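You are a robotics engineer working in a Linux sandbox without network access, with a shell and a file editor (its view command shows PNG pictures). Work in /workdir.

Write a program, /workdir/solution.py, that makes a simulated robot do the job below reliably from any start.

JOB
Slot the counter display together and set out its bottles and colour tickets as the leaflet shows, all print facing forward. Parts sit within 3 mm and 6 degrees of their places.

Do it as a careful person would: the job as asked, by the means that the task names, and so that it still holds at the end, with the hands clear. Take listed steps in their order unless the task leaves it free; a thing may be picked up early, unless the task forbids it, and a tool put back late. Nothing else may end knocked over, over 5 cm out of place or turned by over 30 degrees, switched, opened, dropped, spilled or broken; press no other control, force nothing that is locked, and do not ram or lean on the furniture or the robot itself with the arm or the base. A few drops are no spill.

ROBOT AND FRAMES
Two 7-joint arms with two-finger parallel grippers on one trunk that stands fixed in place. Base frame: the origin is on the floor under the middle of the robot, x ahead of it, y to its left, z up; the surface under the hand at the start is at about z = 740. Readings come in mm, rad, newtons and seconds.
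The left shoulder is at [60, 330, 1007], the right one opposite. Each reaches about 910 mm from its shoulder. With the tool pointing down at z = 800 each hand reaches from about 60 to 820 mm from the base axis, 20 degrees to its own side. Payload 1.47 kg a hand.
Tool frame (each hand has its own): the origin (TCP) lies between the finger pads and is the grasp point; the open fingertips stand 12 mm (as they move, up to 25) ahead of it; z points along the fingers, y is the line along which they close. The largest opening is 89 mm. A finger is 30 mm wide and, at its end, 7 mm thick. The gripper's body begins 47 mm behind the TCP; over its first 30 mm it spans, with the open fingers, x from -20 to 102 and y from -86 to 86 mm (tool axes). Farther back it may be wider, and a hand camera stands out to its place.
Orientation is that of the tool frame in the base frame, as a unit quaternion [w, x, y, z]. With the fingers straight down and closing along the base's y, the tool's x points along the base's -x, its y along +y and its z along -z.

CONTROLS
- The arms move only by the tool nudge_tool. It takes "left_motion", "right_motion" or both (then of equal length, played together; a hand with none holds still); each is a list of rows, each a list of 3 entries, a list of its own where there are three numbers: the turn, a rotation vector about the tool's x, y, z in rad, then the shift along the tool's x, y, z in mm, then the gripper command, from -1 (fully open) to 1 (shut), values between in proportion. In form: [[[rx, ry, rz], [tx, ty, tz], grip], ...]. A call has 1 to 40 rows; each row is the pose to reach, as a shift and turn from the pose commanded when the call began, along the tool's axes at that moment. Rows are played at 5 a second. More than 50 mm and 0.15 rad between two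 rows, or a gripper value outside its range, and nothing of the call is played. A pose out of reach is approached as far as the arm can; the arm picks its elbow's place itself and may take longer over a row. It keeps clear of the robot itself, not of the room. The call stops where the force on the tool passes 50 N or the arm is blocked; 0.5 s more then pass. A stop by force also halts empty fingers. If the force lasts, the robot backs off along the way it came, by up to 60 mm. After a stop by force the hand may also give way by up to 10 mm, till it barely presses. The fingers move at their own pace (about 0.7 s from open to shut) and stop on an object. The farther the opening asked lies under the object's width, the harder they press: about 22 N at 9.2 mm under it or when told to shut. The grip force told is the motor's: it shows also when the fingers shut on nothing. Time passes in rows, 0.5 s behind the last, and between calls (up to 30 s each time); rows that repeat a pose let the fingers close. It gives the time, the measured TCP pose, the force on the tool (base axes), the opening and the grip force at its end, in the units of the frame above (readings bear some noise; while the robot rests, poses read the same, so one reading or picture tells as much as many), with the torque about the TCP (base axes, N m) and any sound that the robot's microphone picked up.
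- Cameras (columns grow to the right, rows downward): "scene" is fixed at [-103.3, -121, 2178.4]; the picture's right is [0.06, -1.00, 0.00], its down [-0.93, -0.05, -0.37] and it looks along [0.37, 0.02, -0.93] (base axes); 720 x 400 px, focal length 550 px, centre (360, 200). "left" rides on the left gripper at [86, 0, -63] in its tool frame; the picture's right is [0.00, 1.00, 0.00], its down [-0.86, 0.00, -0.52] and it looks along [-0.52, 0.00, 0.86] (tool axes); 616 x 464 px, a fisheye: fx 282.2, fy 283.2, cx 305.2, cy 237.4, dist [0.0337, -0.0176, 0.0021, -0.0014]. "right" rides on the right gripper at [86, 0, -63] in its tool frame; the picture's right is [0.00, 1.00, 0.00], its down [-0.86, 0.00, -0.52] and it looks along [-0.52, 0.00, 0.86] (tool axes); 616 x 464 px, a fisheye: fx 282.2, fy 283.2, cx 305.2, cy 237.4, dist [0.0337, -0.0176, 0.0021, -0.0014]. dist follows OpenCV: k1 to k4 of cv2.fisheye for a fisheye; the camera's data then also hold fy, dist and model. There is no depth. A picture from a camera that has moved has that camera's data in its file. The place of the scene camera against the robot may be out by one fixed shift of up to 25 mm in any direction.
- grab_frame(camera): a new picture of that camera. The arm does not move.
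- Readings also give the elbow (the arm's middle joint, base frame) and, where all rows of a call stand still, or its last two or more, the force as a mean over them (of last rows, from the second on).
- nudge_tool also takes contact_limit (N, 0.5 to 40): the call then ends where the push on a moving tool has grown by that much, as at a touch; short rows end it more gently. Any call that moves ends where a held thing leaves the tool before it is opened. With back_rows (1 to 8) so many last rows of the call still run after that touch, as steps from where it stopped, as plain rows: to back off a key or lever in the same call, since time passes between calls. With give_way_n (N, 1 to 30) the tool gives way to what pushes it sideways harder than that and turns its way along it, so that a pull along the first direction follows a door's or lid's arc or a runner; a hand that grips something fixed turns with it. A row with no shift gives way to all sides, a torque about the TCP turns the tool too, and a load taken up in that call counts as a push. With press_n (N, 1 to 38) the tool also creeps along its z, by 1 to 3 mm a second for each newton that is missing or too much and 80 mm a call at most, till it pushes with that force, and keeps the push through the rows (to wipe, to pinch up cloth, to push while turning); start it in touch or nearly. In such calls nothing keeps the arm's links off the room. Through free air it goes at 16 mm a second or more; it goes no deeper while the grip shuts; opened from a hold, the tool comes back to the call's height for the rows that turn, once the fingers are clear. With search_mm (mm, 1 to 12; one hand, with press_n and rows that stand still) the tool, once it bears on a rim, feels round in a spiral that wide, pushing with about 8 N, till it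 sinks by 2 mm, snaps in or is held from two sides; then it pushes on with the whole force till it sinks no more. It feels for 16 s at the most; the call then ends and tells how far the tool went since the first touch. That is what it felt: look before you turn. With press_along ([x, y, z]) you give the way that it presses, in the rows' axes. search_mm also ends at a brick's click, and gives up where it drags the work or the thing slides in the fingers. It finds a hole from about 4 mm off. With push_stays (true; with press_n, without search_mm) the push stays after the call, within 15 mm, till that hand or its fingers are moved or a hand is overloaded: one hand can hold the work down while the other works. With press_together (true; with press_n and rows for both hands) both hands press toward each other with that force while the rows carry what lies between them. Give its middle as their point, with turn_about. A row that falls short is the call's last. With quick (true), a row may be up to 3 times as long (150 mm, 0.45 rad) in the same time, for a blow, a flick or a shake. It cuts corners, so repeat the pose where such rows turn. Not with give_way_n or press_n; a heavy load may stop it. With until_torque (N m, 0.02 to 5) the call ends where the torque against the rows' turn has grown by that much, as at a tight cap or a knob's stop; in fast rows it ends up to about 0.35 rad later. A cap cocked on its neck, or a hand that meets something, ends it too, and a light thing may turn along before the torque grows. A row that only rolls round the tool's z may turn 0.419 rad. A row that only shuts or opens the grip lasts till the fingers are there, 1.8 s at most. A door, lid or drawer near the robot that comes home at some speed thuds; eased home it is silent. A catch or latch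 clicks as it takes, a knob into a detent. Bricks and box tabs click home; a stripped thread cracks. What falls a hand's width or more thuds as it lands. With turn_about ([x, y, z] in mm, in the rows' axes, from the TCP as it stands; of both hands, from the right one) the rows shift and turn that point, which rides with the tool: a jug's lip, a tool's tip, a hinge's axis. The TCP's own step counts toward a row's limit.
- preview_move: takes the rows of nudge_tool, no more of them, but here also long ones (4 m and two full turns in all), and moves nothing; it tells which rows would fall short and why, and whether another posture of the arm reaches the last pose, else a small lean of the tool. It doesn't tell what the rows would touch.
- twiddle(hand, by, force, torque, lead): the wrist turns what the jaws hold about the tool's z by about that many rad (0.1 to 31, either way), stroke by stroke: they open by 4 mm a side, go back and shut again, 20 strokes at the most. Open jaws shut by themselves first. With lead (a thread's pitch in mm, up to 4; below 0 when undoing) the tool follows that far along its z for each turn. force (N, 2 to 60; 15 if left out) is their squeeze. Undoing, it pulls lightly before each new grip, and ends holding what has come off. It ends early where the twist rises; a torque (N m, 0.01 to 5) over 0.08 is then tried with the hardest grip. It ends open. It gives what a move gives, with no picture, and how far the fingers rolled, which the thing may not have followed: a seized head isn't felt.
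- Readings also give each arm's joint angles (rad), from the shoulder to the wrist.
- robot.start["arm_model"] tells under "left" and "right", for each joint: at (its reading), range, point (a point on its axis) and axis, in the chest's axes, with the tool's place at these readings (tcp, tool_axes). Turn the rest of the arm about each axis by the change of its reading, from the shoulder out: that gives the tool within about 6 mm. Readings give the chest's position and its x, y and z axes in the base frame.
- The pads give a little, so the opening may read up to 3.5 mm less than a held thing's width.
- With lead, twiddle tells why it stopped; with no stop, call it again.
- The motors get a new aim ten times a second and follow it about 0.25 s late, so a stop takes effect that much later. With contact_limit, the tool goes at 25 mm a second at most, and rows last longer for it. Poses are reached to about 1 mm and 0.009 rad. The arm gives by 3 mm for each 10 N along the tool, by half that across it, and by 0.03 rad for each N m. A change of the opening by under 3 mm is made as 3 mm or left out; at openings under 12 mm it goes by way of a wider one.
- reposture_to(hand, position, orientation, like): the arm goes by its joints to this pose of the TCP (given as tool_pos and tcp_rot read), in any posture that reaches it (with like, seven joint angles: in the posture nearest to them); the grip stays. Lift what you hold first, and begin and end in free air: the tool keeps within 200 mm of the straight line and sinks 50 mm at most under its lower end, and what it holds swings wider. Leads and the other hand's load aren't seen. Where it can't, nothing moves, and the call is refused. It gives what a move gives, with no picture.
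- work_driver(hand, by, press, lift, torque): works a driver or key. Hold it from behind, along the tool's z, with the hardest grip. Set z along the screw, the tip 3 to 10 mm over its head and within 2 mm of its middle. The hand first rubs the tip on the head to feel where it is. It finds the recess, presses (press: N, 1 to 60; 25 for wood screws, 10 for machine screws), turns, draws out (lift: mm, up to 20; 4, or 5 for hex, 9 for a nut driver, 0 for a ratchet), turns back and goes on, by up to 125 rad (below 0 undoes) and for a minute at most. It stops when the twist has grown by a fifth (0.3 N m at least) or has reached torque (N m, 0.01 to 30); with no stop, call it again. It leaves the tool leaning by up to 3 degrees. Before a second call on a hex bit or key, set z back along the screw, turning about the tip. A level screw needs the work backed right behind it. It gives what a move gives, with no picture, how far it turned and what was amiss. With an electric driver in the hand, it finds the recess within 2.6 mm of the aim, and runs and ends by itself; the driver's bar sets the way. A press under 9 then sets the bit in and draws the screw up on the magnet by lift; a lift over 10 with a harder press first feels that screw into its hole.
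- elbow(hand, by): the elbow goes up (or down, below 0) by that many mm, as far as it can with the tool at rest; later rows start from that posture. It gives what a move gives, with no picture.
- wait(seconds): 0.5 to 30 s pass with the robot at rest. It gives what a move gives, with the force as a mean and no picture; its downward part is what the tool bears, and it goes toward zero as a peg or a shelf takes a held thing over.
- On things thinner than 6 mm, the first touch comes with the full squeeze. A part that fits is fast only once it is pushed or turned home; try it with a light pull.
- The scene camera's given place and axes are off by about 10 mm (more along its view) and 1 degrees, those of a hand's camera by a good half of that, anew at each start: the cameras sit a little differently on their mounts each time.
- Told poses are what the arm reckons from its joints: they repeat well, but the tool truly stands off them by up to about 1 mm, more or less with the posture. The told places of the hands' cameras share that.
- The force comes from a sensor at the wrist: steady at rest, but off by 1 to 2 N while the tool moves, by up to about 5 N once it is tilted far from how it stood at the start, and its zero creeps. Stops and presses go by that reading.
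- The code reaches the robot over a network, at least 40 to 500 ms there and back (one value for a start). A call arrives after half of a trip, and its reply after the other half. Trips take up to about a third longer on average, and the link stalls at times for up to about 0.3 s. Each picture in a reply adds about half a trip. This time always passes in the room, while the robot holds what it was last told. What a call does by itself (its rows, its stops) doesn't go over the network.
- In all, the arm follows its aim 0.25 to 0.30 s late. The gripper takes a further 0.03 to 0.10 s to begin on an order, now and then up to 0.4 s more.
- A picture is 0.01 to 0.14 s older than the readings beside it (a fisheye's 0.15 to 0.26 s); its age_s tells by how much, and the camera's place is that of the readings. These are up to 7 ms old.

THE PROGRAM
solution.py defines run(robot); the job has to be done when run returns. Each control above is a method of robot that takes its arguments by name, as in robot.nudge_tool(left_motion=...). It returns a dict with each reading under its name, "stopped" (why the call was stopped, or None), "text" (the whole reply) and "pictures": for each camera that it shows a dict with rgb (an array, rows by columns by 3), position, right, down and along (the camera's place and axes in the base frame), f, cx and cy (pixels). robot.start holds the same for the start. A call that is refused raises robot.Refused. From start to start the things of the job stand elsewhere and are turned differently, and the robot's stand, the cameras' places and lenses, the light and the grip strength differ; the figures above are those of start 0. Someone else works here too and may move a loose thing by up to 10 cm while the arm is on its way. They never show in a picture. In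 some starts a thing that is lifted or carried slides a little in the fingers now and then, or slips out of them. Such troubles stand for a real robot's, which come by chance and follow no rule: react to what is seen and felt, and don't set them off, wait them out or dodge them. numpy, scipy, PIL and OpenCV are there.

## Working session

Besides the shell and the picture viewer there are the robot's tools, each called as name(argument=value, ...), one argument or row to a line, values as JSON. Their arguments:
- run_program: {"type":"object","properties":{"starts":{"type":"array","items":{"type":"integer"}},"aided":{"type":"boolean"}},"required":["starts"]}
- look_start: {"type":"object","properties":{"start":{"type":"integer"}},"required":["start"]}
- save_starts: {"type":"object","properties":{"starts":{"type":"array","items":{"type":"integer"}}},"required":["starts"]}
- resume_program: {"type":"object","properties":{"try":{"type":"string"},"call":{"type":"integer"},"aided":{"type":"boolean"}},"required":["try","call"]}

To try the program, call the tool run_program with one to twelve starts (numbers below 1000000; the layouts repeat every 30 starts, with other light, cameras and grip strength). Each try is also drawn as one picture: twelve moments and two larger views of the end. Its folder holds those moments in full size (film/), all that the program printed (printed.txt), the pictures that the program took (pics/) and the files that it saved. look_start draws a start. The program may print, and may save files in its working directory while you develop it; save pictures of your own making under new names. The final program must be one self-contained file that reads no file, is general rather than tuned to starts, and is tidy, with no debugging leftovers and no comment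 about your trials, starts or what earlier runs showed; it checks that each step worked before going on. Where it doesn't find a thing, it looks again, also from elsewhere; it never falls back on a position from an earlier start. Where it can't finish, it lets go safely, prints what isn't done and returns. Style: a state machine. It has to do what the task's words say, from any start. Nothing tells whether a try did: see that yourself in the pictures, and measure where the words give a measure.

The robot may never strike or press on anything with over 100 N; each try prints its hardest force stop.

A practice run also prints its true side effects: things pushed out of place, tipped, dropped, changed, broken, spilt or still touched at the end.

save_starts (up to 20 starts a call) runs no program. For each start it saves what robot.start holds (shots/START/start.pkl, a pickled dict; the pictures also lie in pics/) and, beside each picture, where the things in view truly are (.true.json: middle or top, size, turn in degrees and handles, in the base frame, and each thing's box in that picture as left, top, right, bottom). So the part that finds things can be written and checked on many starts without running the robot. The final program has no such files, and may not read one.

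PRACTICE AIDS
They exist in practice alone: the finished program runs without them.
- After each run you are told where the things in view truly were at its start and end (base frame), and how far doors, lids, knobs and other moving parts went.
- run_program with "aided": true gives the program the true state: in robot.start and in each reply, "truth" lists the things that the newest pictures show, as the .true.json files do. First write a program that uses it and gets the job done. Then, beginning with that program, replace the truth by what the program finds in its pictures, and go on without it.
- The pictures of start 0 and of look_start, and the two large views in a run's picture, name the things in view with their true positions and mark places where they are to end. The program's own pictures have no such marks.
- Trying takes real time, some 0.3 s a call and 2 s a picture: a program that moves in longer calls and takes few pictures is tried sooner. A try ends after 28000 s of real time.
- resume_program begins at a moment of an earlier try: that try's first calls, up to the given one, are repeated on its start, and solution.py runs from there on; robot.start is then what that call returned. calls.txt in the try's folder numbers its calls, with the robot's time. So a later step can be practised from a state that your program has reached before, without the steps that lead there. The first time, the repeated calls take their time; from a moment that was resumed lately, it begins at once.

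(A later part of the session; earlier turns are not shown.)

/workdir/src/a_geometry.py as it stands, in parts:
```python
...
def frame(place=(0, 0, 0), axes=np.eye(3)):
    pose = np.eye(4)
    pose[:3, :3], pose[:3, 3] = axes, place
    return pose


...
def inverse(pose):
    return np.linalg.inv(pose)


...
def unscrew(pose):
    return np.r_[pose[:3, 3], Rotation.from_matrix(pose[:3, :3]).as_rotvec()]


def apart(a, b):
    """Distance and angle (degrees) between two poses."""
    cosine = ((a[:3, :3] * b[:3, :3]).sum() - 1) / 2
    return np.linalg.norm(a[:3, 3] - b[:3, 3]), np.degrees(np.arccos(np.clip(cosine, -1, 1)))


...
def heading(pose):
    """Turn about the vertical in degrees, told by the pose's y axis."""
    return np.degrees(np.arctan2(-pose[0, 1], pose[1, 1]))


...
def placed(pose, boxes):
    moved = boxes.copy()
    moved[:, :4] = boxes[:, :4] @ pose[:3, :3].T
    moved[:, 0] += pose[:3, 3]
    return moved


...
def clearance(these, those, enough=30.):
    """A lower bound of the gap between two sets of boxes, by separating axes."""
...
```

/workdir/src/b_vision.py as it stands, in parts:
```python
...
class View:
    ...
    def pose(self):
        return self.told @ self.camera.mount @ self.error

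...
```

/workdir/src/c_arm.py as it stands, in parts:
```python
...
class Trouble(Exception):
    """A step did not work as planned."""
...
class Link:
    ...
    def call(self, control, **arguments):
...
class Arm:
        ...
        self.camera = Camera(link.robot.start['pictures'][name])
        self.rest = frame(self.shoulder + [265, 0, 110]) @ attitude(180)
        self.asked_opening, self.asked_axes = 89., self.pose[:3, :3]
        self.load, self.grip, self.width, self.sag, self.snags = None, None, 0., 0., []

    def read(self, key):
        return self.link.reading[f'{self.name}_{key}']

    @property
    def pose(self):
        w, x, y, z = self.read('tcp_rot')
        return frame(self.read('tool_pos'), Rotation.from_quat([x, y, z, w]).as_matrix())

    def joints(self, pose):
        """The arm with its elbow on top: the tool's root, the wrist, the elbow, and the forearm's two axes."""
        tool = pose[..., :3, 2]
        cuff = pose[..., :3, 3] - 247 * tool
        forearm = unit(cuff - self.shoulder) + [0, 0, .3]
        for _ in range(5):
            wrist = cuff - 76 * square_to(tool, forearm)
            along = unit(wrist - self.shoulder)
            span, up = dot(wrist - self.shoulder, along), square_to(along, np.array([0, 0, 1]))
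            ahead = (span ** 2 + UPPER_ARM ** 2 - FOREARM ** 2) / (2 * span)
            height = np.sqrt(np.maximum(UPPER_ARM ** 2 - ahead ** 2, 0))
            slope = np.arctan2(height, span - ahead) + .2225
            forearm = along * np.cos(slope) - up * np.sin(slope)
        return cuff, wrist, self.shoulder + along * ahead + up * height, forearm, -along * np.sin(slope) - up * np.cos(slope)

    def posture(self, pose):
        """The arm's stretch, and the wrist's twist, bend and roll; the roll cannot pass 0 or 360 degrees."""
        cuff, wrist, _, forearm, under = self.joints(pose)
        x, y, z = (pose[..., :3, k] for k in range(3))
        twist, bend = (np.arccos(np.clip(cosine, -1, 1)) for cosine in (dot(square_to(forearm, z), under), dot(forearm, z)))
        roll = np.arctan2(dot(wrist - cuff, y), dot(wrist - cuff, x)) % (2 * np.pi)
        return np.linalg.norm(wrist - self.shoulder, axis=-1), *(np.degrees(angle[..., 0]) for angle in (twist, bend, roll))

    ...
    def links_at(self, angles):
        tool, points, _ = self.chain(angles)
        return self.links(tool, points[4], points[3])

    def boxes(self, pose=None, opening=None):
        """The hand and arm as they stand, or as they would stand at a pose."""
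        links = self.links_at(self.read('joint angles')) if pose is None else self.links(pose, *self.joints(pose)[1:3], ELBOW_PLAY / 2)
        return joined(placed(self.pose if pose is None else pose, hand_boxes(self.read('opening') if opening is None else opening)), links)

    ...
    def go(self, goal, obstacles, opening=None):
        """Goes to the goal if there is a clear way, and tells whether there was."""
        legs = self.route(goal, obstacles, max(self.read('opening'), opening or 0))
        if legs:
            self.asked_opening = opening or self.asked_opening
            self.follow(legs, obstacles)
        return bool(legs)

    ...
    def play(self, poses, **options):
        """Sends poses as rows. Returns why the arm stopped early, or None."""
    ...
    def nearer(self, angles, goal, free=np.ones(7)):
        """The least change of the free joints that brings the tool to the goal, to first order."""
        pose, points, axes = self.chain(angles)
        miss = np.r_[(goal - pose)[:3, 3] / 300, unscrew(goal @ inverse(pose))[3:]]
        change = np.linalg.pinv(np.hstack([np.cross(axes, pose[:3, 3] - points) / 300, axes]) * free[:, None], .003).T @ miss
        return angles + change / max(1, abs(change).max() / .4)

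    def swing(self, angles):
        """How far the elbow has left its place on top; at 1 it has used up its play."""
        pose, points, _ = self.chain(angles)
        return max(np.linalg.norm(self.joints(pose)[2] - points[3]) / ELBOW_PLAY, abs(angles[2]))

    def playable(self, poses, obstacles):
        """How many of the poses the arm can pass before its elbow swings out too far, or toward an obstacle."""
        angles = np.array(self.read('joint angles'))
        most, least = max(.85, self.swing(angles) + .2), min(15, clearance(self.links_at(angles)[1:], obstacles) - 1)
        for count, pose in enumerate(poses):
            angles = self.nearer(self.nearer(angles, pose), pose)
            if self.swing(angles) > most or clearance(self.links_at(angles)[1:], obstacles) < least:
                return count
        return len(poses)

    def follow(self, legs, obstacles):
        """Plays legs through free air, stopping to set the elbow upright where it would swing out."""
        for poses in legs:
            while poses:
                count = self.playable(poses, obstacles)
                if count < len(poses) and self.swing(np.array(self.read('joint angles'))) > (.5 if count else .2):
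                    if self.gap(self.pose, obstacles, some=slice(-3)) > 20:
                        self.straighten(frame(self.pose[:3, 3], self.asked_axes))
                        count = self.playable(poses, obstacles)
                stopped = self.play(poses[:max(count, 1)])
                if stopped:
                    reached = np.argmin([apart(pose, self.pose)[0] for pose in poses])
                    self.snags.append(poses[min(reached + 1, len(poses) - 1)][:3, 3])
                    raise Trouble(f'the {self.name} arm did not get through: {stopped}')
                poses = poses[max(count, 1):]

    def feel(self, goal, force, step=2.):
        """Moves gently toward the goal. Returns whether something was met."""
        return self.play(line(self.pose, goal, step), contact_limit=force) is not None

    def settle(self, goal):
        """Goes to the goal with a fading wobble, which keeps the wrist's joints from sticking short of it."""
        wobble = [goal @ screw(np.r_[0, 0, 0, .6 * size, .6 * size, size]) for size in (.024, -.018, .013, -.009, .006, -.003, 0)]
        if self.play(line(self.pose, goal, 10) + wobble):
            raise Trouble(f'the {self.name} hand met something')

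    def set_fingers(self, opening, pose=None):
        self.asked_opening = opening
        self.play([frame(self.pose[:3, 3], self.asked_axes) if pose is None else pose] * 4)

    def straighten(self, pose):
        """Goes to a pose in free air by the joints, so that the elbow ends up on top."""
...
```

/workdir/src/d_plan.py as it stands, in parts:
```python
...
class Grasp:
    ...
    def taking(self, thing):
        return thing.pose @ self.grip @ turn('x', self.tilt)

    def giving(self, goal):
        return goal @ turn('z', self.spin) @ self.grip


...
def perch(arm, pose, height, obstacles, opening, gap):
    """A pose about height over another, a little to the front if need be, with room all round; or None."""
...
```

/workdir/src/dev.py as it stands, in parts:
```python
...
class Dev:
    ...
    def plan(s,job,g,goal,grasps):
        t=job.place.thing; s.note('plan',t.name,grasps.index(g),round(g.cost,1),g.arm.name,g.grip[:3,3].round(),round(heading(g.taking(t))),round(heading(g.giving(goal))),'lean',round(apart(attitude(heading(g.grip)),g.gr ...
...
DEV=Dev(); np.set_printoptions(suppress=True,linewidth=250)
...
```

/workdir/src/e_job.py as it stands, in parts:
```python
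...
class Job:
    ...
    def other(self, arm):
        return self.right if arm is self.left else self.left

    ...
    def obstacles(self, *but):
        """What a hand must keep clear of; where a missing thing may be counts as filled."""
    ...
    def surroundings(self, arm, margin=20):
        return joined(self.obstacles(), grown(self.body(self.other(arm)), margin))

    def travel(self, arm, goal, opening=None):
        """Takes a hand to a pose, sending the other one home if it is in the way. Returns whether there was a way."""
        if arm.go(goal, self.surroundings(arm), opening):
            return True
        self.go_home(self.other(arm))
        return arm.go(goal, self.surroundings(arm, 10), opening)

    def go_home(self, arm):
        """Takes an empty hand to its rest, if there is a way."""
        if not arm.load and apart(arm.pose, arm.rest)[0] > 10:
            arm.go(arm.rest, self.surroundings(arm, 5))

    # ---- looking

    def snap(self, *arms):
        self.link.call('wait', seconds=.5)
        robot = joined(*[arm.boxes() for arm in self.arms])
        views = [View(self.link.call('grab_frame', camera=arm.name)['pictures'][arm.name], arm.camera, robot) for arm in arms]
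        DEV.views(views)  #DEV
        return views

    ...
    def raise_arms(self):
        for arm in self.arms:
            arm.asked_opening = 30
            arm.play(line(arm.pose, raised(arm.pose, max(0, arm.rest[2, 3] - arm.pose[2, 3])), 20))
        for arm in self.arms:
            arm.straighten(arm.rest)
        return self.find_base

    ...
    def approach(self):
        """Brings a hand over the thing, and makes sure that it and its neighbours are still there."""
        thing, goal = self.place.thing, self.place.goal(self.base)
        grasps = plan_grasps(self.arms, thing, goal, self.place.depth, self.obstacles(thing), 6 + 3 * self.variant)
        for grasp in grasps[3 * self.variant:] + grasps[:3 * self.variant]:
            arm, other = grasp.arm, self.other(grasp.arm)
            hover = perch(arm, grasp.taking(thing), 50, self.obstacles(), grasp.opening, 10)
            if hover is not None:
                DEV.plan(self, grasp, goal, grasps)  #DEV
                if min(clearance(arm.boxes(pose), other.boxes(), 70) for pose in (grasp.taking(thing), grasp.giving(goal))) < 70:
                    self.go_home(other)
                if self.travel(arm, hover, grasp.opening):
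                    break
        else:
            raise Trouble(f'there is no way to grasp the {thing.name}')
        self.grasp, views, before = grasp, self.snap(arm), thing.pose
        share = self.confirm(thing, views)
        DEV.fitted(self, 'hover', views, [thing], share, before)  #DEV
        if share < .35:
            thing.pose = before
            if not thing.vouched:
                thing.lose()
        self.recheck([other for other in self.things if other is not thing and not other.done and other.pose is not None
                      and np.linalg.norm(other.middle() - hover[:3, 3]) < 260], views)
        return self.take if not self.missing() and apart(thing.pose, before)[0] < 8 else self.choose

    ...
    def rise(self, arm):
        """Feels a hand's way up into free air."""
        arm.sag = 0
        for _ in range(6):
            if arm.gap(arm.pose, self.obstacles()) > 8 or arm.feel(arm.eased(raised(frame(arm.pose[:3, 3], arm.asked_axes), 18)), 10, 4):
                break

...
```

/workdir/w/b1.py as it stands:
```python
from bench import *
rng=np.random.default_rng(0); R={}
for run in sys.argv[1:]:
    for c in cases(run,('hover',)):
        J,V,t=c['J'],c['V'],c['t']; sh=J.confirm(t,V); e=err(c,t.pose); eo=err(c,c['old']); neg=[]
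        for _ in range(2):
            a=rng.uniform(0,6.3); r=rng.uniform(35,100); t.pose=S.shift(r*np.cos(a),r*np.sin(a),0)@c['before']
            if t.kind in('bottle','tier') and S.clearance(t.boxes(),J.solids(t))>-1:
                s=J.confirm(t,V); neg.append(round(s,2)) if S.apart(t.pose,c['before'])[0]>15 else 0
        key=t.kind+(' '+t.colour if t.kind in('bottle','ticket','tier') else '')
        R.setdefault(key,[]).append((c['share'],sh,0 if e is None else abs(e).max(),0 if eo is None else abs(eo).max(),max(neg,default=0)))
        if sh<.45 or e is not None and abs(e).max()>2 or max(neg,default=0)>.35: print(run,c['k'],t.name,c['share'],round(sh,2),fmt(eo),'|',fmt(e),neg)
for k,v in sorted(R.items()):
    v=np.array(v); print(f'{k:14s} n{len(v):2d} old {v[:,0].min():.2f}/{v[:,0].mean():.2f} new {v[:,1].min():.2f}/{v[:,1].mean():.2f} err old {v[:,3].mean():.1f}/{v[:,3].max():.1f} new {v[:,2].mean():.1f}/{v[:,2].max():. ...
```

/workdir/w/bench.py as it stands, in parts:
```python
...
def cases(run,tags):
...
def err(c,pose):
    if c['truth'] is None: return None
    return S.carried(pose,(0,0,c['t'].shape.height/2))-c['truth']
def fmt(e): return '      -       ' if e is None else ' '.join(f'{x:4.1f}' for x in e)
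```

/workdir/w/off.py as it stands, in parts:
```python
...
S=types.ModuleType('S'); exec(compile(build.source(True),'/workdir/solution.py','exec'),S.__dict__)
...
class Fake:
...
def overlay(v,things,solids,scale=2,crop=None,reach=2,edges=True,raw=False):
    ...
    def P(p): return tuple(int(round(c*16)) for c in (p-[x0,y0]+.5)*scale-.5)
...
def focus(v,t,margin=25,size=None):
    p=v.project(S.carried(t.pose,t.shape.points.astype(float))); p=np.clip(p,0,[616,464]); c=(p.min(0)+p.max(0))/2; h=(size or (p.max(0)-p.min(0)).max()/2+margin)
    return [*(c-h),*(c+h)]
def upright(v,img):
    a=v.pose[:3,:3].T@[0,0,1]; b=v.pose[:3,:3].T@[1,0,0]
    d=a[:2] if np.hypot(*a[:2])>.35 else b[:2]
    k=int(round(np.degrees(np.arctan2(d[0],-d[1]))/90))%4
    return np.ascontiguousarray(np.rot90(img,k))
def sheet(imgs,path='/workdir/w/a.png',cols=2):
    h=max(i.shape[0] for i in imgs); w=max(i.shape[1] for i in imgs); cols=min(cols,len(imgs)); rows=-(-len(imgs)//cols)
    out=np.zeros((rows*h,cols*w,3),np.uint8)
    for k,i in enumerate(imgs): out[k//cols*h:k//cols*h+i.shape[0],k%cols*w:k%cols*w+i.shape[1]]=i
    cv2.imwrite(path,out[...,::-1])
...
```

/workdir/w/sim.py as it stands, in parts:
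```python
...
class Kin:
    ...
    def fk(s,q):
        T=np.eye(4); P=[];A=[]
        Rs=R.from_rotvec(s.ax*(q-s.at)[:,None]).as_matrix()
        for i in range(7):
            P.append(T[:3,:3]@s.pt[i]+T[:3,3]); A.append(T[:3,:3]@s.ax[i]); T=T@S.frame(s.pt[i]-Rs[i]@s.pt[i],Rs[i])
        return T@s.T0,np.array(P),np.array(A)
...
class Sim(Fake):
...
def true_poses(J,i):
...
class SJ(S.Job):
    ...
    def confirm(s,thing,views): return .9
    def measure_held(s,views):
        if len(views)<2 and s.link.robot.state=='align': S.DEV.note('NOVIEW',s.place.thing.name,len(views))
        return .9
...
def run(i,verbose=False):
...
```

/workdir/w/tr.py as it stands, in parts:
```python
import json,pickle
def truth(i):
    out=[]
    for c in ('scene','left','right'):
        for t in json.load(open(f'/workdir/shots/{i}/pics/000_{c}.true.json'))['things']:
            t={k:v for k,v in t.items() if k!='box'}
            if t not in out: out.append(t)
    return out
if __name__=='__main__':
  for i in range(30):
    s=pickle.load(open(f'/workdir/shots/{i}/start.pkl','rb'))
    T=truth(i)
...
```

```bash
cd /workdir/w; cat > t4.py <<'E'
import sim,sys
from sim import *
oc=Sim.check
def check(s,h):
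    k=s.k[h]; T,P,A=k.fk(k.q); J=s.J; arm=getattr(J,h); w=dict(s.worst); oc(s,h)
    sw=np.linalg.norm(arm.joints(T)[2]-P[3]); o=J.other(arm)
    if J.room is not None and (sw>85 or s.worst.get('arms',(30,))[0]<min(5,w.get('arms',(30,))[0]) or s.worst.get('limit',(30,))[0]<min(6,w.get('limit',(30,))[0])):
        print(s.state,J.place.thing.name if J.place else '',h,'sw',round(sw),T[:3,3].round(),round(S.heading(T)),T[:3,2].round(2),k.q.round(2),np.round(arm.posture(T)),'other',o.pose[:3,3].round(),s.worst.get('arms'))
Sim.check=check
run(int(sys.argv[1]))
E
export OMP_NUM_THREADS=1; (python t4.py 8 > /tmp/a8; python t4.py 26 > /tmp/a26) & (python t4.py 21 > /tmp/a21; python t4.py 27 > /tmp/a27); wait; for i in 8 21 26 27; do head -24 /tmp/a$i | cut -c1-260; done
```

```text
   plan right side panel 0 10.5 left [-12.   0.  87.] 180 180 lean 40 0
approach small blue bottle left sw 0 [ 439. -119.  941.] 165 [ 0.2  -0.05 -0.98] [ 0.91  0.3  -0.    1.79 -0.16  0.89  0.74] [499.   9.  51. 222.] other [ 428. -112.  888.] (4, 'left', 'small blue bottle', 'approach')
approach small blue bottle left sw 0 [ 439. -119.  926.] 165 [ 0.2  -0.05 -0.98] [ 0.91  0.31 -0.01  1.81 -0.16  0.86  0.74] [495.  10.  49. 223.] other [ 428. -112.  888.] (-5, 'left', 'small blue bottle', 'approach')
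approach small blue bottle left sw 1 [ 439. -119.  911.] 165 [ 0.2  -0.05 -0.98] [ 0.91  0.33 -0.01  1.83 -0.17  0.82  0.75] [491.  10.  47. 223.] other [ 428. -112.  888.] (-10, 'left', 'small blue bottle', 'approach')
take small blue bottle left sw 1 [ 439. -119.  906.] 165 [ 0.2  -0.05 -0.98] [ 0.91  0.33 -0.01  1.84 -0.17  0.81  0.75] [489.  10.  46. 223.] other [ 428. -112.  888.] (-13, 'left', 'small blue bottle', 'take')
take small blue bottle left sw 1 [ 439. -119.  898.] 165 [ 0.2  -0.05 -0.98] [ 0.91  0.35 -0.01  1.85 -0.17  0.79  0.76] [487.  10.  45. 224.] other [ 428. -112.  888.] (-15, 'left', 'small blue bottle', 'take')
take small blue bottle left sw 1 [ 439. -119.  893.] 165 [ 0.2  -0.05 -0.98] [ 0.91  0.35 -0.01  1.85 -0.17  0.77  0.76] [486.  10.  44. 224.] other [ 428. -112.  888.] (-17, 'left', 'small blue bottle', 'take')
take small blue bottle left sw 1 [ 439. -119.  889.] 165 [ 0.2  -0.05 -0.98] [ 0.91  0.36 -0.01  1.86 -0.18  0.76  0.76] [485.  10.  44. 224.] other [ 428. -112.  888.] (-19, 'left', 'small blue bottle', 'take')
take small blue bottle left sw 1 [ 439. -119.  881.] 165 [ 0.2  -0.05 -0.98] [ 0.92  0.37 -0.01  1.87 -0.18  0.75  0.76] [483.  11.  43. 224.] other [ 428. -112.  888.] (-22, 'left', 'small blue bottle', 'take')
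take small blue bottle left sw 1 [ 439. -119.  873.] 165 [ 0.2  -0.05 -0.98] [ 0.92  0.38 -0.01  1.87 -0.18  0.73  0.77] [482.  11.  42. 224.] other [ 428. -112.  888.] (-25, 'left', 'small blue bottle', 'take')
take small blue bottle left sw 1 [ 439. -119.  870.] 165 [ 0.2  -0.05 -0.98] [ 0.92  0.39 -0.01  1.88 -0.18  0.72  0.77] [481.  11.  41. 224.] other [ 428. -112.  888.] (-27, 'left', 'small blue bottle', 'take')
take small blue bottle left sw 1 [ 439. -119.  864.] 165 [ 0.2  -0.05 -0.98] [ 0.92  0.39 -0.01  1.88 -0.18  0.7   0.77] [480.  11.  40. 225.] other [ 428. -112.  888.] (-29, 'left', 'small blue bottle', 'take')
take small blue bottle left sw 1 [ 439. -119.  861.] 165 [ 0.2  -0.05 -0.98] [ 0.92  0.4  -0.01  1.88 -0.19  0.7   0.77] [480.  11.  40. 225.] other [ 428. -112.  888.] (-30, 'left', 'small blue bottle', 'take')
L8 [632. 145.] undone [] troubles 0 clock 1488 cpu 68 sw 68 31 (12, 1) {'wall': (-16, 'right', '', 'raise_arms'), 'arms': (-30, 'left', 'small blue bottle', 'take'), 'limit': (11, 'left', 'amber ticket', 'insert')}
align small white bottle left sw 98 [ 325.  123. 1013.] 157 [ 0.46 -0.19 -0.87] [ 0.38 -0.95  0.34  2.8   0.22  0.76  0.14] [240.  15.  44. 206.] other [601.  68. 967.] (28, 'right', 'header sign', 'approach')
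align small white bottle left sw 119 [ 322.  114. 1007.] 161 [ 0.51 -0.18 -0.84] [ 0.36 -0.97  0.43  2.83  0.23  0.7   0.25] [233.  22.  42. 217.] other [601.  68. 967.] (28, 'right', 'header sign', 'approach')
align small white bottle left sw 140 [ 320.  105. 1001.] 165 [ 0.55 -0.15 -0.82] [ 0.34 -0.98  0.53  2.85  0.24  0.66  0.36] [230.  30.  41. 230.] other [601.  68. 967.] (28, 'right', 'header sign', 'approach')
align small white bottle left sw 162 [318.  96. 995.] 169 [ 0.6  -0.12 -0.79] [ 0.31 -0.99  0.63  2.86  0.25  0.62  0.48] [232.  38.  42. 243.] other [601.  68. 967.] (28, 'right', 'header sign', 'approach')
align small white bottle left sw 188 [315.  87. 989.] 172 [ 0.64 -0.09 -0.77] [ 0.27 -1.    0.75  2.85  0.26  0.59  0.6 ] [237.  45.  44. 256.] other [601.  68. 967.] (28, 'right', 'header sign', 'approach')
align small white bottle left sw 215 [313.  78. 983.] 176 [ 0.67 -0.04 -0.74] [ 0.22 -1.01  0.86  2.84  0.26  0.58  0.72] [245.  51.  47. 268.] other [601.  68. 967.] (28, 'right', 'header sign', 'approach')
align small white bottle left sw 110 [292.  75. 998.] 175 [ 0.63 -0.08 -0.77] [ 0.64 -0.86  0.43  2.81 -0.31  0.7   1.14] [249.  44.  51. 264.] other [601.  68. 967.] (28, 'right', 'header sign', 'approach')
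L21 [632.  95.] undone [] troubles 0 clock 1447 cpu 60 sw 215 47 (26, 3) {}
align blue ticket left sw 90 [ 334.  318. 1046.] 124 [ 0.31 -0.46 -0.83] [-0.08 -0.97 -0.24  2.68  0.37  1.23 -1.31] [283.  34.  78.  93.] other [492. 171. 850.] (19, 'right', 'cream tier', 'approach')
align blue ticket left sw 104 [ 334.  318. 1041.] 120 [ 0.29 -0.51 -0.81] [-0.05 -0.95 -0.29  2.68  0.38  1.23 -1.39] [283.  37.  80.  87.] other [492. 171. 850.] (19, 'right', 'cream tier', 'approach')
align blue ticket left sw 117 [ 335.  317. 1036.] 116 [ 0.27 -0.56 -0.79] [-0.01 -0.93 -0.35  2.68  0.4   1.23 -1.47] [285.  39.  82.  80.] other [492. 171. 850.] (19, 'right', 'cream tier', 'approach')
align blue ticket left sw 127 [ 335.  316. 1032.] 113 [ 0.25 -0.6  -0.76] [ 0.02 -0.9  -0.41  2.68  0.41  1.24 -1.55] [288.  40.  84.  74.] other [492. 171. 850.] (19, 'right', 'cream tier', 'approach')
align blue ticket left sw 135 [ 336.  315. 1027.] 109 [ 0.22 -0.64 -0.73] [ 0.06 -0.86 -0.47  2.66  0.42  1.26 -1.63] [292.  41.  86.  68.] other [492. 171. 850.] (19, 'right', 'cream tier', 'approach')
align blue ticket left sw 140 [ 336.  315. 1022.] 105 [ 0.18 -0.68 -0.71] [ 0.1  -0.82 -0.53  2.65  0.43  1.28 -1.72] [297.  42.  88.  63.] other [492. 171. 850.] (19, 'right', 'cream tier', 'approach')
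align blue ticket left sw 135 [ 340.  315. 1006.] 105 [ 0.18 -0.68 -0.71] [ 0.11 -0.79 -0.54  2.68  0.43  1.23 -1.75] [288.  43.  85.  62.] other [492. 171. 850.] (19, 'right', 'cream tier', 'approach')
align blue ticket left sw 126 [348. 315. 972.] 105 [ 0.18 -0.68 -0.71] [ 0.14 -0.72 -0.58  2.72  0.46  1.14 -1.83] [275.  44.  79.  58.] other [492. 171. 850.] (19, 'right', 'cream tier', 'approach')
align blue ticket left sw 115 [356. 315. 942.] 105 [ 0.18 -0.68 -0.71] [ 0.19 -0.64 -0.63  2.75  0.49  1.05 -1.91] [266.  46.  73.  55.] other [492. 171. 850.] (19, 'right', 'cream tier', 'approach')
align blue ticket left sw 104 [364. 315. 914.] 105 [ 0.18 -0.68 -0.71] [ 0.25 -0.55 -0.69  2.76  0.55  0.97 -2.01] [262.  48.  68.  51.] other [492. 171. 850.] (19, 'right', 'cream tier', 'approach')
align blue ticket left sw 90 [372. 315. 887.] 105 [ 0.18 -0.68 -0.71] [ 0.33 -0.44 -0.75  2.76  0.63  0.91 -2.11] [262.  51.  64.  47.] other [492. 171. 850.] (19, 'right', 'cream tier', 'approach')
L26 [582. 145.] undone [] troubles 0 clock 1441 cpu 60 sw 140 28 (6, 1) {}
   plan right side panel 0 14.3 right [10.  0. 71.] 0 0 lean 0 0
take right side panel right sw 47 [ 562. -171.  865.] 0 [ 0. -0. -1.] [ 0.82  0.35 -0.56  1.96  0.24  0.9  -3.  ] [463.   0.  50. 342.] other [ 325.  330. 1117.] None
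take right side panel right sw 49 [ 562. -171.  851.] 0 [ 0. -0. -1.] [ 0.82  0.38 -0.55  1.97  0.26  0.86 -3.01] [459.   0.  48. 342.] other [ 325.  330. 1117.] None
take right side panel right sw 51 [ 562. -171.  841.] 0 [ 0. -0. -1.] [ 0.81  0.4  -0.54  1.98  0.27  0.84 -3.02] [458.   0.  47. 342.] other [ 325.  330. 1117.] None
take right side panel right sw 53 [ 562. -171.  831.] 0 [ 0. -0. -1.] [ 0.81  0.41 -0.54  1.98  0.28  0.82 -3.03] [456.   0.  45. 342.] other [ 325.  330. 1117.] None
take right side panel right sw 55 [ 562. -171.  819.] 0 [ 0. -0. -1.] [ 0.8   0.44 -0.53  1.99  0.3   0.79 -3.04] [454.   0.  44. 342.] other [ 325.  330. 1117.] None
L27 [532.  45.] undone [] troubles 0 clock 1382 cpu 56 sw 63 45 (15, 2) {'limit': (1, 'right', 'right side panel', 'take')}
```

```bash
cd /workdir; python - <<'P'
import re
p='src/c_arm.py'; s=open(p).read()
old=s[s.index("    def playable(self, poses, obstacles):"):s.index("    def feel(self")]
new='''    def playable(self, poses, obstacles):
        """How many of the poses the arm can pass before its elbow swings out too far, or toward an obstacle."""
        angles = self.angles
        most, least = max(.85, self.swing(angles) + .2), min(15, clearance(self.links_at(angles)[1:], obstacles) - 1)
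        for count, pose in enumerate(poses):
            angles = self.nearer(self.nearer(angles, pose), pose)
            if self.swing(angles) > most or clearance(self.links_at(angles)[1:], obstacles) < least:
                return count
        return len(poses)

    def raise_elbow(self, obstacles):
        """Brings the elbow back on top, with the tool kept still if it has little room."""
        if self.gap(self.pose, obstacles, some=slice(-3)) > 25:
            self.straighten(self.aim)
        else:
            self.link.call('elbow', hand=self.name, by=300)

    def follow(self, legs, obstacles):
        """Plays legs through free air, stopping to raise the elbow where it would swing out."""
        for poses in legs:
            while poses:
                count = self.playable(poses, obstacles)
                if count < len(poses) and self.swing(self.angles) > (.5 if count else .2):
                    self.raise_elbow(obstacles)
                    count = self.playable(poses, obstacles)
                stopped = self.play(poses[:max(count, 1)])
                if stopped:
                    reached = np.argmin([apart(pose, self.pose)[0] for pose in poses])
                    self.snags.append(poses[min(reached + 1, len(poses) - 1)][:3, 3])
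                    raise Trouble(f'the {self.name} arm did not get through: {stopped}')
                poses = poses[max(count, 1):]
        if self.swing(self.angles) > .3 and abs(self.angles[6]) > 2.6:
            self.raise_elbow(obstacles)

'''
s=s.replace(old,new)
s=s.replace('''    def joints(self, pose):''','''    @property
    def aim(self):
        """Where the tool is, turned as it was last asked to be."""
        return frame(self.read('tool_pos'), self.asked_axes)

    @property
    def angles(self):
        return np.array(self.read('joint angles'))

    def joints(self, pose):''')
s=s.replace("self.links_at(self.read('joint angles'))","self.links_at(self.angles)")
s=s.replace("[frame(self.pose[:3, 3], self.asked_axes) if pose is None else pose]","[self.aim if pose is None else pose]")
open(p,'w').write(s)
p='src/e_job.py'; s=open(p).read()
s=s.replace("frame(arm.pose[:3, 3], arm.asked_axes)","arm.aim")
old=s[s.index("    def travel(self"):s.index("    # ---- looking")]
new='''    def make_room(self, arm, poses):
        """Sends the other hand home if it is near one of the poses. Returns whether it is out of their way."""
        def gap():
            return min(clearance(arm.boxes(pose), self.other(arm).boxes(), 70) for pose in poses)

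        if gap() < 70:
            self.go_home(self.other(arm))
        return gap() > 15

    def travel(self, arm, goal, opening=None):
        """Takes a hand to a pose, sending the other one home if it is in the way. Returns whether there was a way."""
        if arm.gap(goal, self.other(arm).boxes(), opening) > 20 and arm.go(goal, self.surroundings(arm), opening):
            return True
        self.go_home(self.other(arm))
        return arm.gap(goal, self.other(arm).boxes(), opening) > 12 and arm.go(goal, self.surroundings(arm, 10), opening)

    def go_home(self, arm):
        """Takes an empty hand to its rest if there is a way, if need be after the other hand."""
        def went(arm):
            return not arm.load and (apart(arm.pose, arm.rest)[0] < 10 or arm.go(arm.rest, self.surroundings(arm, 5)))

        return went(arm) or not arm.load and went(self.other(arm)) and went(arm)

'''
s=s.replace(old,new)
old=s[s.index("            arm, other = grasp.arm, self.other(grasp.arm)\n"):s.index("        else:\n            raise Trouble(f'there is no way to grasp")]
new='''            arm = grasp.arm
            hover = perch(arm, grasp.taking(thing), 50, self.obstacles(), grasp.opening, 10)
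            if hover is not None and self.make_room(arm, [grasp.taking(thing), grasp.giving(goal)]):
                DEV.plan(self, grasp, goal, grasps)  #DEV
                if self.travel(arm, hover, grasp.opening):
                    break
'''
s=s.replace(old,new)
s=s.replace('''            arm.asked_opening = 30
            arm.play(''','''            arm.asked_opening = 30
            self.link.call('elbow', hand=arm.name, by=300)
            arm.play(''')
open(p,'w').write(s)
P
cd w; cat > t5.py <<'E'
from sim import *
for i in range(30):
    rob=Sim(i); J=SJ(rob); rob.J=J; J.truth=true_poses(J,i); W=S.placed(J.truth[0],S.WALL); a=J.right; k=rob.k['right']; rob.state='x'
    S.DEV.call=lambda *a:None
    g0=S.clearance(a.boxes(),W,200); J.raise_arms()
    print(i,round(g0),rob.worst) if rob.worst else 0
E
python t5.py; sed -i 's/^run(int/og=SJ.go_home\ndef gh(s,a):\n    r=og(s,a)\n    if not r: print("nohome",a.name,s.link.robot.state,s.place.thing.name,a.pose[:3,3].round(),a.pose[:3,2].round(2),np.round(a.posture(a.pose)),s.other(a).pose[:3,3].round())\n    return r\nSJ.go_home=gh\nrun(int/' t4.py; export OMP_NUM_THREADS=1; (python t4.py 8 > /tmp/a8; python t4.py 26 > /tmp/a26) & (python t4.py 21 > /tmp/a21; python t4.py 27 > /tmp/a27); wait; for i in 8 21 26 27; do head -12 /tmp/a$i | cut -c1-260; done
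```

```text
1 41 {'limit': (24, 'right', '', 'x')}
2 70 {'limit': (28, 'right', '', 'x')}
3 88 {'limit': (23, 'left', '', 'x')}
5 6 {'limit': (14, 'right', '', 'x')}
6 55 {'limit': (21, 'left', '', 'x')}
8 13 {'wall': (6, 'right', '', 'x')}
9 200 {'limit': (25, 'right', '', 'x')}
11 -5 {'wall': (14, 'right', '', 'x')}
12 72 {'limit': (8, 'right', '', 'x')}
13 64 {'limit': (14, 'right', '', 'x')}
18 71 {'limit': (3, 'left', '', 'x')}
19 29 {'limit': (28, 'right', '', 'x')}
20 73 {'limit': (30, 'right', '', 'x')}
22 85 {'limit': (8, 'right', '', 'x')}
24 99 {'limit': (9, 'right', '', 'x')}
26 76 {'limit': (28, 'left', '', 'x')}
29 200 {'limit': (3, 'right', '', 'x')}
   plan right side panel 0 10.5 left [-12.   0.  87.] 180 180 lean 40 0
L8 [632. 145.] undone [] troubles 0 clock 1486 cpu 66 sw 55 32 (12, 1) {'wall': (6, 'right', '', 'raise_arms')}
L21 [632.  95.] undone [] troubles 0 clock 1468 cpu 62 sw 51 60 (7, 1) {}
L26 [582. 145.] undone [] troubles 0 clock 1453 cpu 54 sw 61 36 (6, 1) {}
   plan right side panel 0 14.3 right [10.  0. 71.] 0 0 lean 0 0
L27 [532.  45.] undone [] troubles 0 clock 1376 cpu 51 sw 78 51 (10, 1) {'limit': (10, 'right', 'right side panel', 'approach')}
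```

```bash
cd /workdir/w; export OMP_NUM_THREADS=1; cat > b2.py <<'E'
from bench import *
R={}
for run in sys.argv[1:]:
    for c in cases(run,('held',)):
        J,V,t=c['J'],c['V'],c['t']; J.room=J.base.pose; S.DEV.fitted=lambda *a:None
        arm=J.grasp.arm
        sh=J.measure_held(V); e=err(c,t.pose); eo=err(c,c['old']); mv=S.apart(t.pose,c['before'])
        key=c['state']+' '+t.kind+(' '+t.colour if t.kind in('tier',) else '')
        R.setdefault(key,[]).append((c['share'],sh,0 if e is None else abs(e).max(),0 if eo is None else abs(eo).max()))
        if sh<.45 or e is not None and abs(e).max()>2.2 or mv[0]>4 or mv[1]>3: print(run,c['k'],c['state'],t.name,len(V),c['share'],round(sh,2),fmt(eo),'|',fmt(e),'mv',np.round(mv,1))
for k,v in sorted(R.items()):
    v=np.array(v); print(f'{k:20s} n{len(v):2d} old {v[:,0].min():.2f}/{v[:,0].mean():.2f} new {v[:,1].min():.2f}/{v[:,1].mean():.2f} err old {v[:,3].mean():.1f}/{v[:,3].max():.1f} new {v[:,2].mean():.1f}/{v[:,2].max():.1f}')
E
A="016_0 016_1 016_3 016_6 016_7 016_8"; python b1.py $A > /tmp/b1 2>&1 & python b2.py $A > /tmp/b2 2>&1; wait; cat /tmp/b1 /tmp/b2 | cut -c1-200
```

```text
016_0 6 right side panel 0.55 0.72 -1.6 -0.1 -1.1 | -2.0 -0.2 -1.2 []
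016_1 47 tall black bottle 0.31 0.67  0.4  3.4 -1.0 |  0.2  4.3 -2.8 [np.float64(0.08)]
016_1 49 tall black bottle 0.3 0.65 -0.3 -0.7 -0.7 | -0.3  1.5 -2.4 [np.float64(0.01), np.float64(0.18)]
016_1 50 tall black bottle 0.25 0.52 -0.9 -1.4 -0.1 | -1.6 -3.6  0.5 [np.float64(0.02), np.float64(0.01)]
016_1 51 tall black bottle 0.33 0.64 -1.5 -3.2 -0.4 |  0.1  4.7 -1.2 [np.float64(0.05), np.float64(0.04)]
016_3 28 header sign 0.68 0.81 -0.4  2.2  1.2 | -0.2  2.2  1.2 []
016_3 72 black ticket 0.1 0.44       -        |       -        []
016_3 73 black ticket 0.06 0.32       -        |       -        []
016_3 74 black ticket 0.08 0.33       -        |       -        []
016_7 6 right side panel 0.47 0.66 -2.1 -0.3  0.5 | -2.2 -0.3  0.5 []
016_7 10 middle rail 0.91 0.92 -0.7 -2.1  0.8 | -0.6 -2.1  0.8 []
016_7 22 front sign 0.85 0.89 -0.6 -2.6  0.9 | -0.6 -2.6  0.9 []
016_7 26 header sign 0.66 0.79 -0.7 -2.2  1.4 | -0.7 -2.1  1.4 []
016_7 38 gold tier 0.72 0.82  0.0 -8.6 -0.4 | -0.1 -1.7  0.6 [np.float64(0.62), np.float64(0.1)]
bottle amber   n 9 old 0.48/0.57 new 0.61/0.70 err old 1.1/1.6 new 1.0/1.7 neg 0.14
bottle black   n14 old 0.25/0.47 new 0.52/0.67 err old 1.5/3.4 new 1.9/4.7 neg 0.18
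bottle blue    n 9 old 0.48/0.67 new 0.61/0.74 err old 1.1/1.6 new 1.1/1.7 neg 0.18
bottle white   n 8 old 0.58/0.74 new 0.59/0.77 err old 1.0/1.8 new 0.9/1.8 neg 0.20
panel          n13 old 0.35/0.55 new 0.51/0.68 err old 1.3/2.1 new 1.3/2.2 neg 0.00
strip          n30 old 0.54/0.79 new 0.59/0.83 err old 1.3/2.6 new 1.3/2.6 neg 0.00
ticket amber   n 6 old 0.76/0.78 new 0.81/0.81 err old 0.0/0.0 new 0.0/0.0 neg 0.00
ticket black   n 8 old 0.06/0.52 new 0.32/0.64 err old 0.0/0.0 new 0.0/0.0 neg 0.00
ticket blue    n 6 old 0.79/0.81 new 0.80/0.81 err old 0.0/0.0 new 0.0/0.0 neg 0.00
ticket white   n 5 old 0.70/0.73 new 0.78/0.79 err old 0.0/0.0 new 0.0/0.0 neg 0.00
tier cream     n10 old 0.62/0.74 new 0.86/0.91 err old 8.8/14.4 new 0.8/1.2 neg 0.18
tier gold      n12 old 0.61/0.67 new 0.75/0.81 err old 4.9/8.6 new 1.2/1.7 neg 0.62
016_0 53 release tall black bottle 1 0.53 0.64 -2.9  0.1 -1.0 |  2.1 -1.6 -2.5 mv [6.  2.1]
016_0 73 release amber ticket 1 0.0 0.0       -        |       -        mv [0. 0.]
016_0 77 release blue ticket 1 0.5 0.2       -        |       -        mv [0. 0.]
016_0 82 release white ticket 1 0.37 0.63       -        |       -        mv [14.5 19.7]
016_1 3 align left side panel 2 0.54 0.67  0.0 -0.1 -0.3 |  0.1 -0.1 -0.5 mv [6.7 3.1]
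016_1 15 align rear rail 2 0.76 0.77  0.3 -1.0 -0.1 |  0.3 -1.0 -0.2 mv [8.6 0.6]
016_1 27 align header sign 2 0.88 0.88  0.1  0.0 -0.5 |  0.1 -0.0 -0.4 mv [8.6 2.6]
016_1 54 release amber ticket 1 0.44 0.0       -        |       -        mv [0. 0.]
016_1 55 align amber ticket 2 0.42 0.66       -        |       -        mv [6.  6.6]
016_1 58 release blue ticket 1 0.05 0.0       -        |       -        mv [0. 0.]
016_3 4 align left side panel 2 0.38 0.74 -0.8 -0.2  4.1 |  0.2  0.7  0.8 mv [27.8  0.5]
016_3 5 align left side panel 2 0.57 0.69  0.2  0.4  1.0 |  0.2  0.6  0.8 mv [4.6 0.7]
016_3 60 release amber ticket 1 0.11 0.08       -        |       -        mv [0.1 0. ]
016_3 64 align blue ticket 3 0.72 0.77       -        |       -        mv [6.7 4.8]
016_3 65 release blue ticket 1 0.05 0.0       -        |       -        mv [0. 0.]
016_3 68 align white ticket 3 0.7 0.66       -        |       -        mv [18.1 14.1]
016_3 70 release white ticket 1 0.0 0.0       -        |       -        mv [0. 0.]
016_6 45 align tall blue bottle 3 0.3 0.68  0.5 -0.8 -0.7 |  0.5 -0.7 -0.8 mv [13.6  1. ]
016_6 46 align tall blue bottle 3 0.33 0.62  0.2  0.2 13.8 |  0.3  0.1 -1.1 mv [13.8  1. ]
016_6 47 align tall blue bottle 3 0.3 0.64 -0.1  0.2 12.9 |  0.2  0.4 -1.0 mv [13.7  0.7]
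016_6 48 align tall blue bottle 3 0.3 0.66  0.4  0.2 -0.7 |  0.5  0.3 -1.0 mv [13.8  1. ]
016_6 49 align tall blue bottle 3 0.32 0.66 -0.2 -0.1 12.9 |  0.1 -0.2 -0.5 mv [13.7  1.1]
016_6 50 align tall blue bottle 3 0.28 0.66  0.3 -0.5 14.8 |  0.4 -0.6 -0.3 mv [13.6  1. ]
016_6 51 align tall blue bottle 3 0.59 0.69  0.1  0.0 -0.1 |  0.2 -0.0 -0.1 mv [13.4  1.4]
016_6 80 release amber ticket 1 0.35 0.2       -        |       -        mv [0.1 0. ]
016_6 84 release blue ticket 1 0.05 0.0       -        |       -        mv [0. 0.]
016_6 88 release white ticket 1 0.0 0.0       -        |       -        mv [0. 0.]
016_6 92 release black ticket 1 0.44 0.44       -        |       -        mv [0.2 0. ]
016_7 55 release small black bottle 1 0.18 0.44  0.4 -1.8  1.3 |  0.1 -1.3  1.2 mv [0.1 0.2]
016_7 59 release amber ticket 1 0.4 0.44       -        |       -        mv [0.2 0. ]
016_7 63 release blue ticket 1 0.0 0.0       -        |       -        mv [0. 0.]
016_7 67 release white ticket 1 0.41 0.0       -        |       -        mv [0. 0.]
016_8 70 release amber ticket 1 0.0 0.0       -        |       -        mv [0. 0.]
016_8 74 release blue ticket 1 0.32 0.31       -        |       -        mv [0.4 0.1]
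016_8 78 release white ticket 1 0.56 0.6       -        |       -        mv [14.5  8.3]
016_8 82 release black ticket 1 0.41 0.27       -        |       -        mv [0.4 0.1]
align bottle         n42 old 0.28/0.53 new 0.56/0.70 err old 2.2/14.8 new 0.9/2.1
align panel          n14 old 0.38/0.65 new 0.67/0.75 err old 1.1/4.1 new 0.8/1.4
align strip          n30 old 0.76/0.85 new 0.76/0.86 err old 0.8/1.8 new 1.0/1.9
align ticket         n25 old 0.42/0.74 new 0.52/0.75 err old 0.0/0.0 new 0.0/0.0
align tier cream     n 4 old 0.85/0.89 new 0.86/0.90 err old 0.6/1.0 new 0.6/0.9
align tier gold      n 5 old 0.72/0.81 new 0.81/0.84 err old 0.6/0.8 new 0.7/1.1
release bottle       n35 old 0.18/0.54 new 0.44/0.65 err old 2.3/12.6 new 1.1/2.5
release panel        n13 old 0.41/0.56 new 0.55/0.66 err old 1.4/2.2 new 1.0/1.6
release strip        n30 old 0.66/0.83 new 0.68/0.83 err old 1.0/2.3 new 0.8/1.5
release ticket       n21 old 0.00/0.26 new 0.00/0.20 err old 0.0/0.0 new 0.0/0.0
release tier cream   n 4 old 0.63/0.79 new 0.80/0.86 err old 1.3/2.0 new 0.9/1.1
release tier gold    n 5 old 0.84/0.88 new 0.85/0.88 err old 0.8/1.0 new 0.6/1.1
```

```bash
cd /workdir/w; export OMP_NUM_THREADS=1; cat > b3.py <<'E'
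from bench import *
imgs=[]
for arg in sys.argv[1:]:
    run,k=arg.split(':')
    for c in cases(run,('held','hover','inspect')):
        if c['k']!=int(k): continue
        J,V,t=c['J'],c['V'],c['t']; J.room=J.base.pose; S.DEV.fitted=lambda *a:None
        sh=J.measure_held(V) if c['tag']=='held' else J.confirm(t,V)
        print(arg,t.name,sh,S.unscrew(S.inverse(c['before'])@t.pose).round(2),fmt(err(c,t.pose)))
        for v in V:
            cr=focus(v,t,35); imgs.append(upright(v,overlay(v,[t],J.solids,400/(int(cr[2])-int(cr[0])),cr)))
        break
sheet(imgs,cols=4)
E
python b3.py 016_1:55 016_3:64 016_3:68 016_1:47 016_1:50 016_1:51 016_3:73
```

```text
016_1:55 amber ticket 0.65625 [ 1.89 -0.02 -5.73 -0.   -0.12 -0.  ]       -       
016_3:64 blue ticket 0.7719298245614035 [ 2.5   0.83 -6.12  0.    0.08  0.  ]       -       
016_3:68 white ticket 0.6553398058252428 [-11.87   0.05 -13.6    0.     0.25  -0.  ]       -       
016_1:47 tall black bottle 0.6682242990654206 [ 2.31  2.14 -1.19  0.01  0.01 -0.  ]  0.2  4.3 -2.8
016_1:50 tall black bottle 0.5233644859813084 [-0.7   2.07  2.62  0.03 -0.03 -0.  ] -1.6 -3.6  0.5
016_1:51 tall black bottle 0.6401869158878505 [-0.26  1.3  -5.98  0.02 -0.01  0.  ]  0.1  4.7 -1.2
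016_3:73 black ticket 0.32142857142857145 [ 0.    0.18 -0.04 -0.    0.05  0.01]       -       
```

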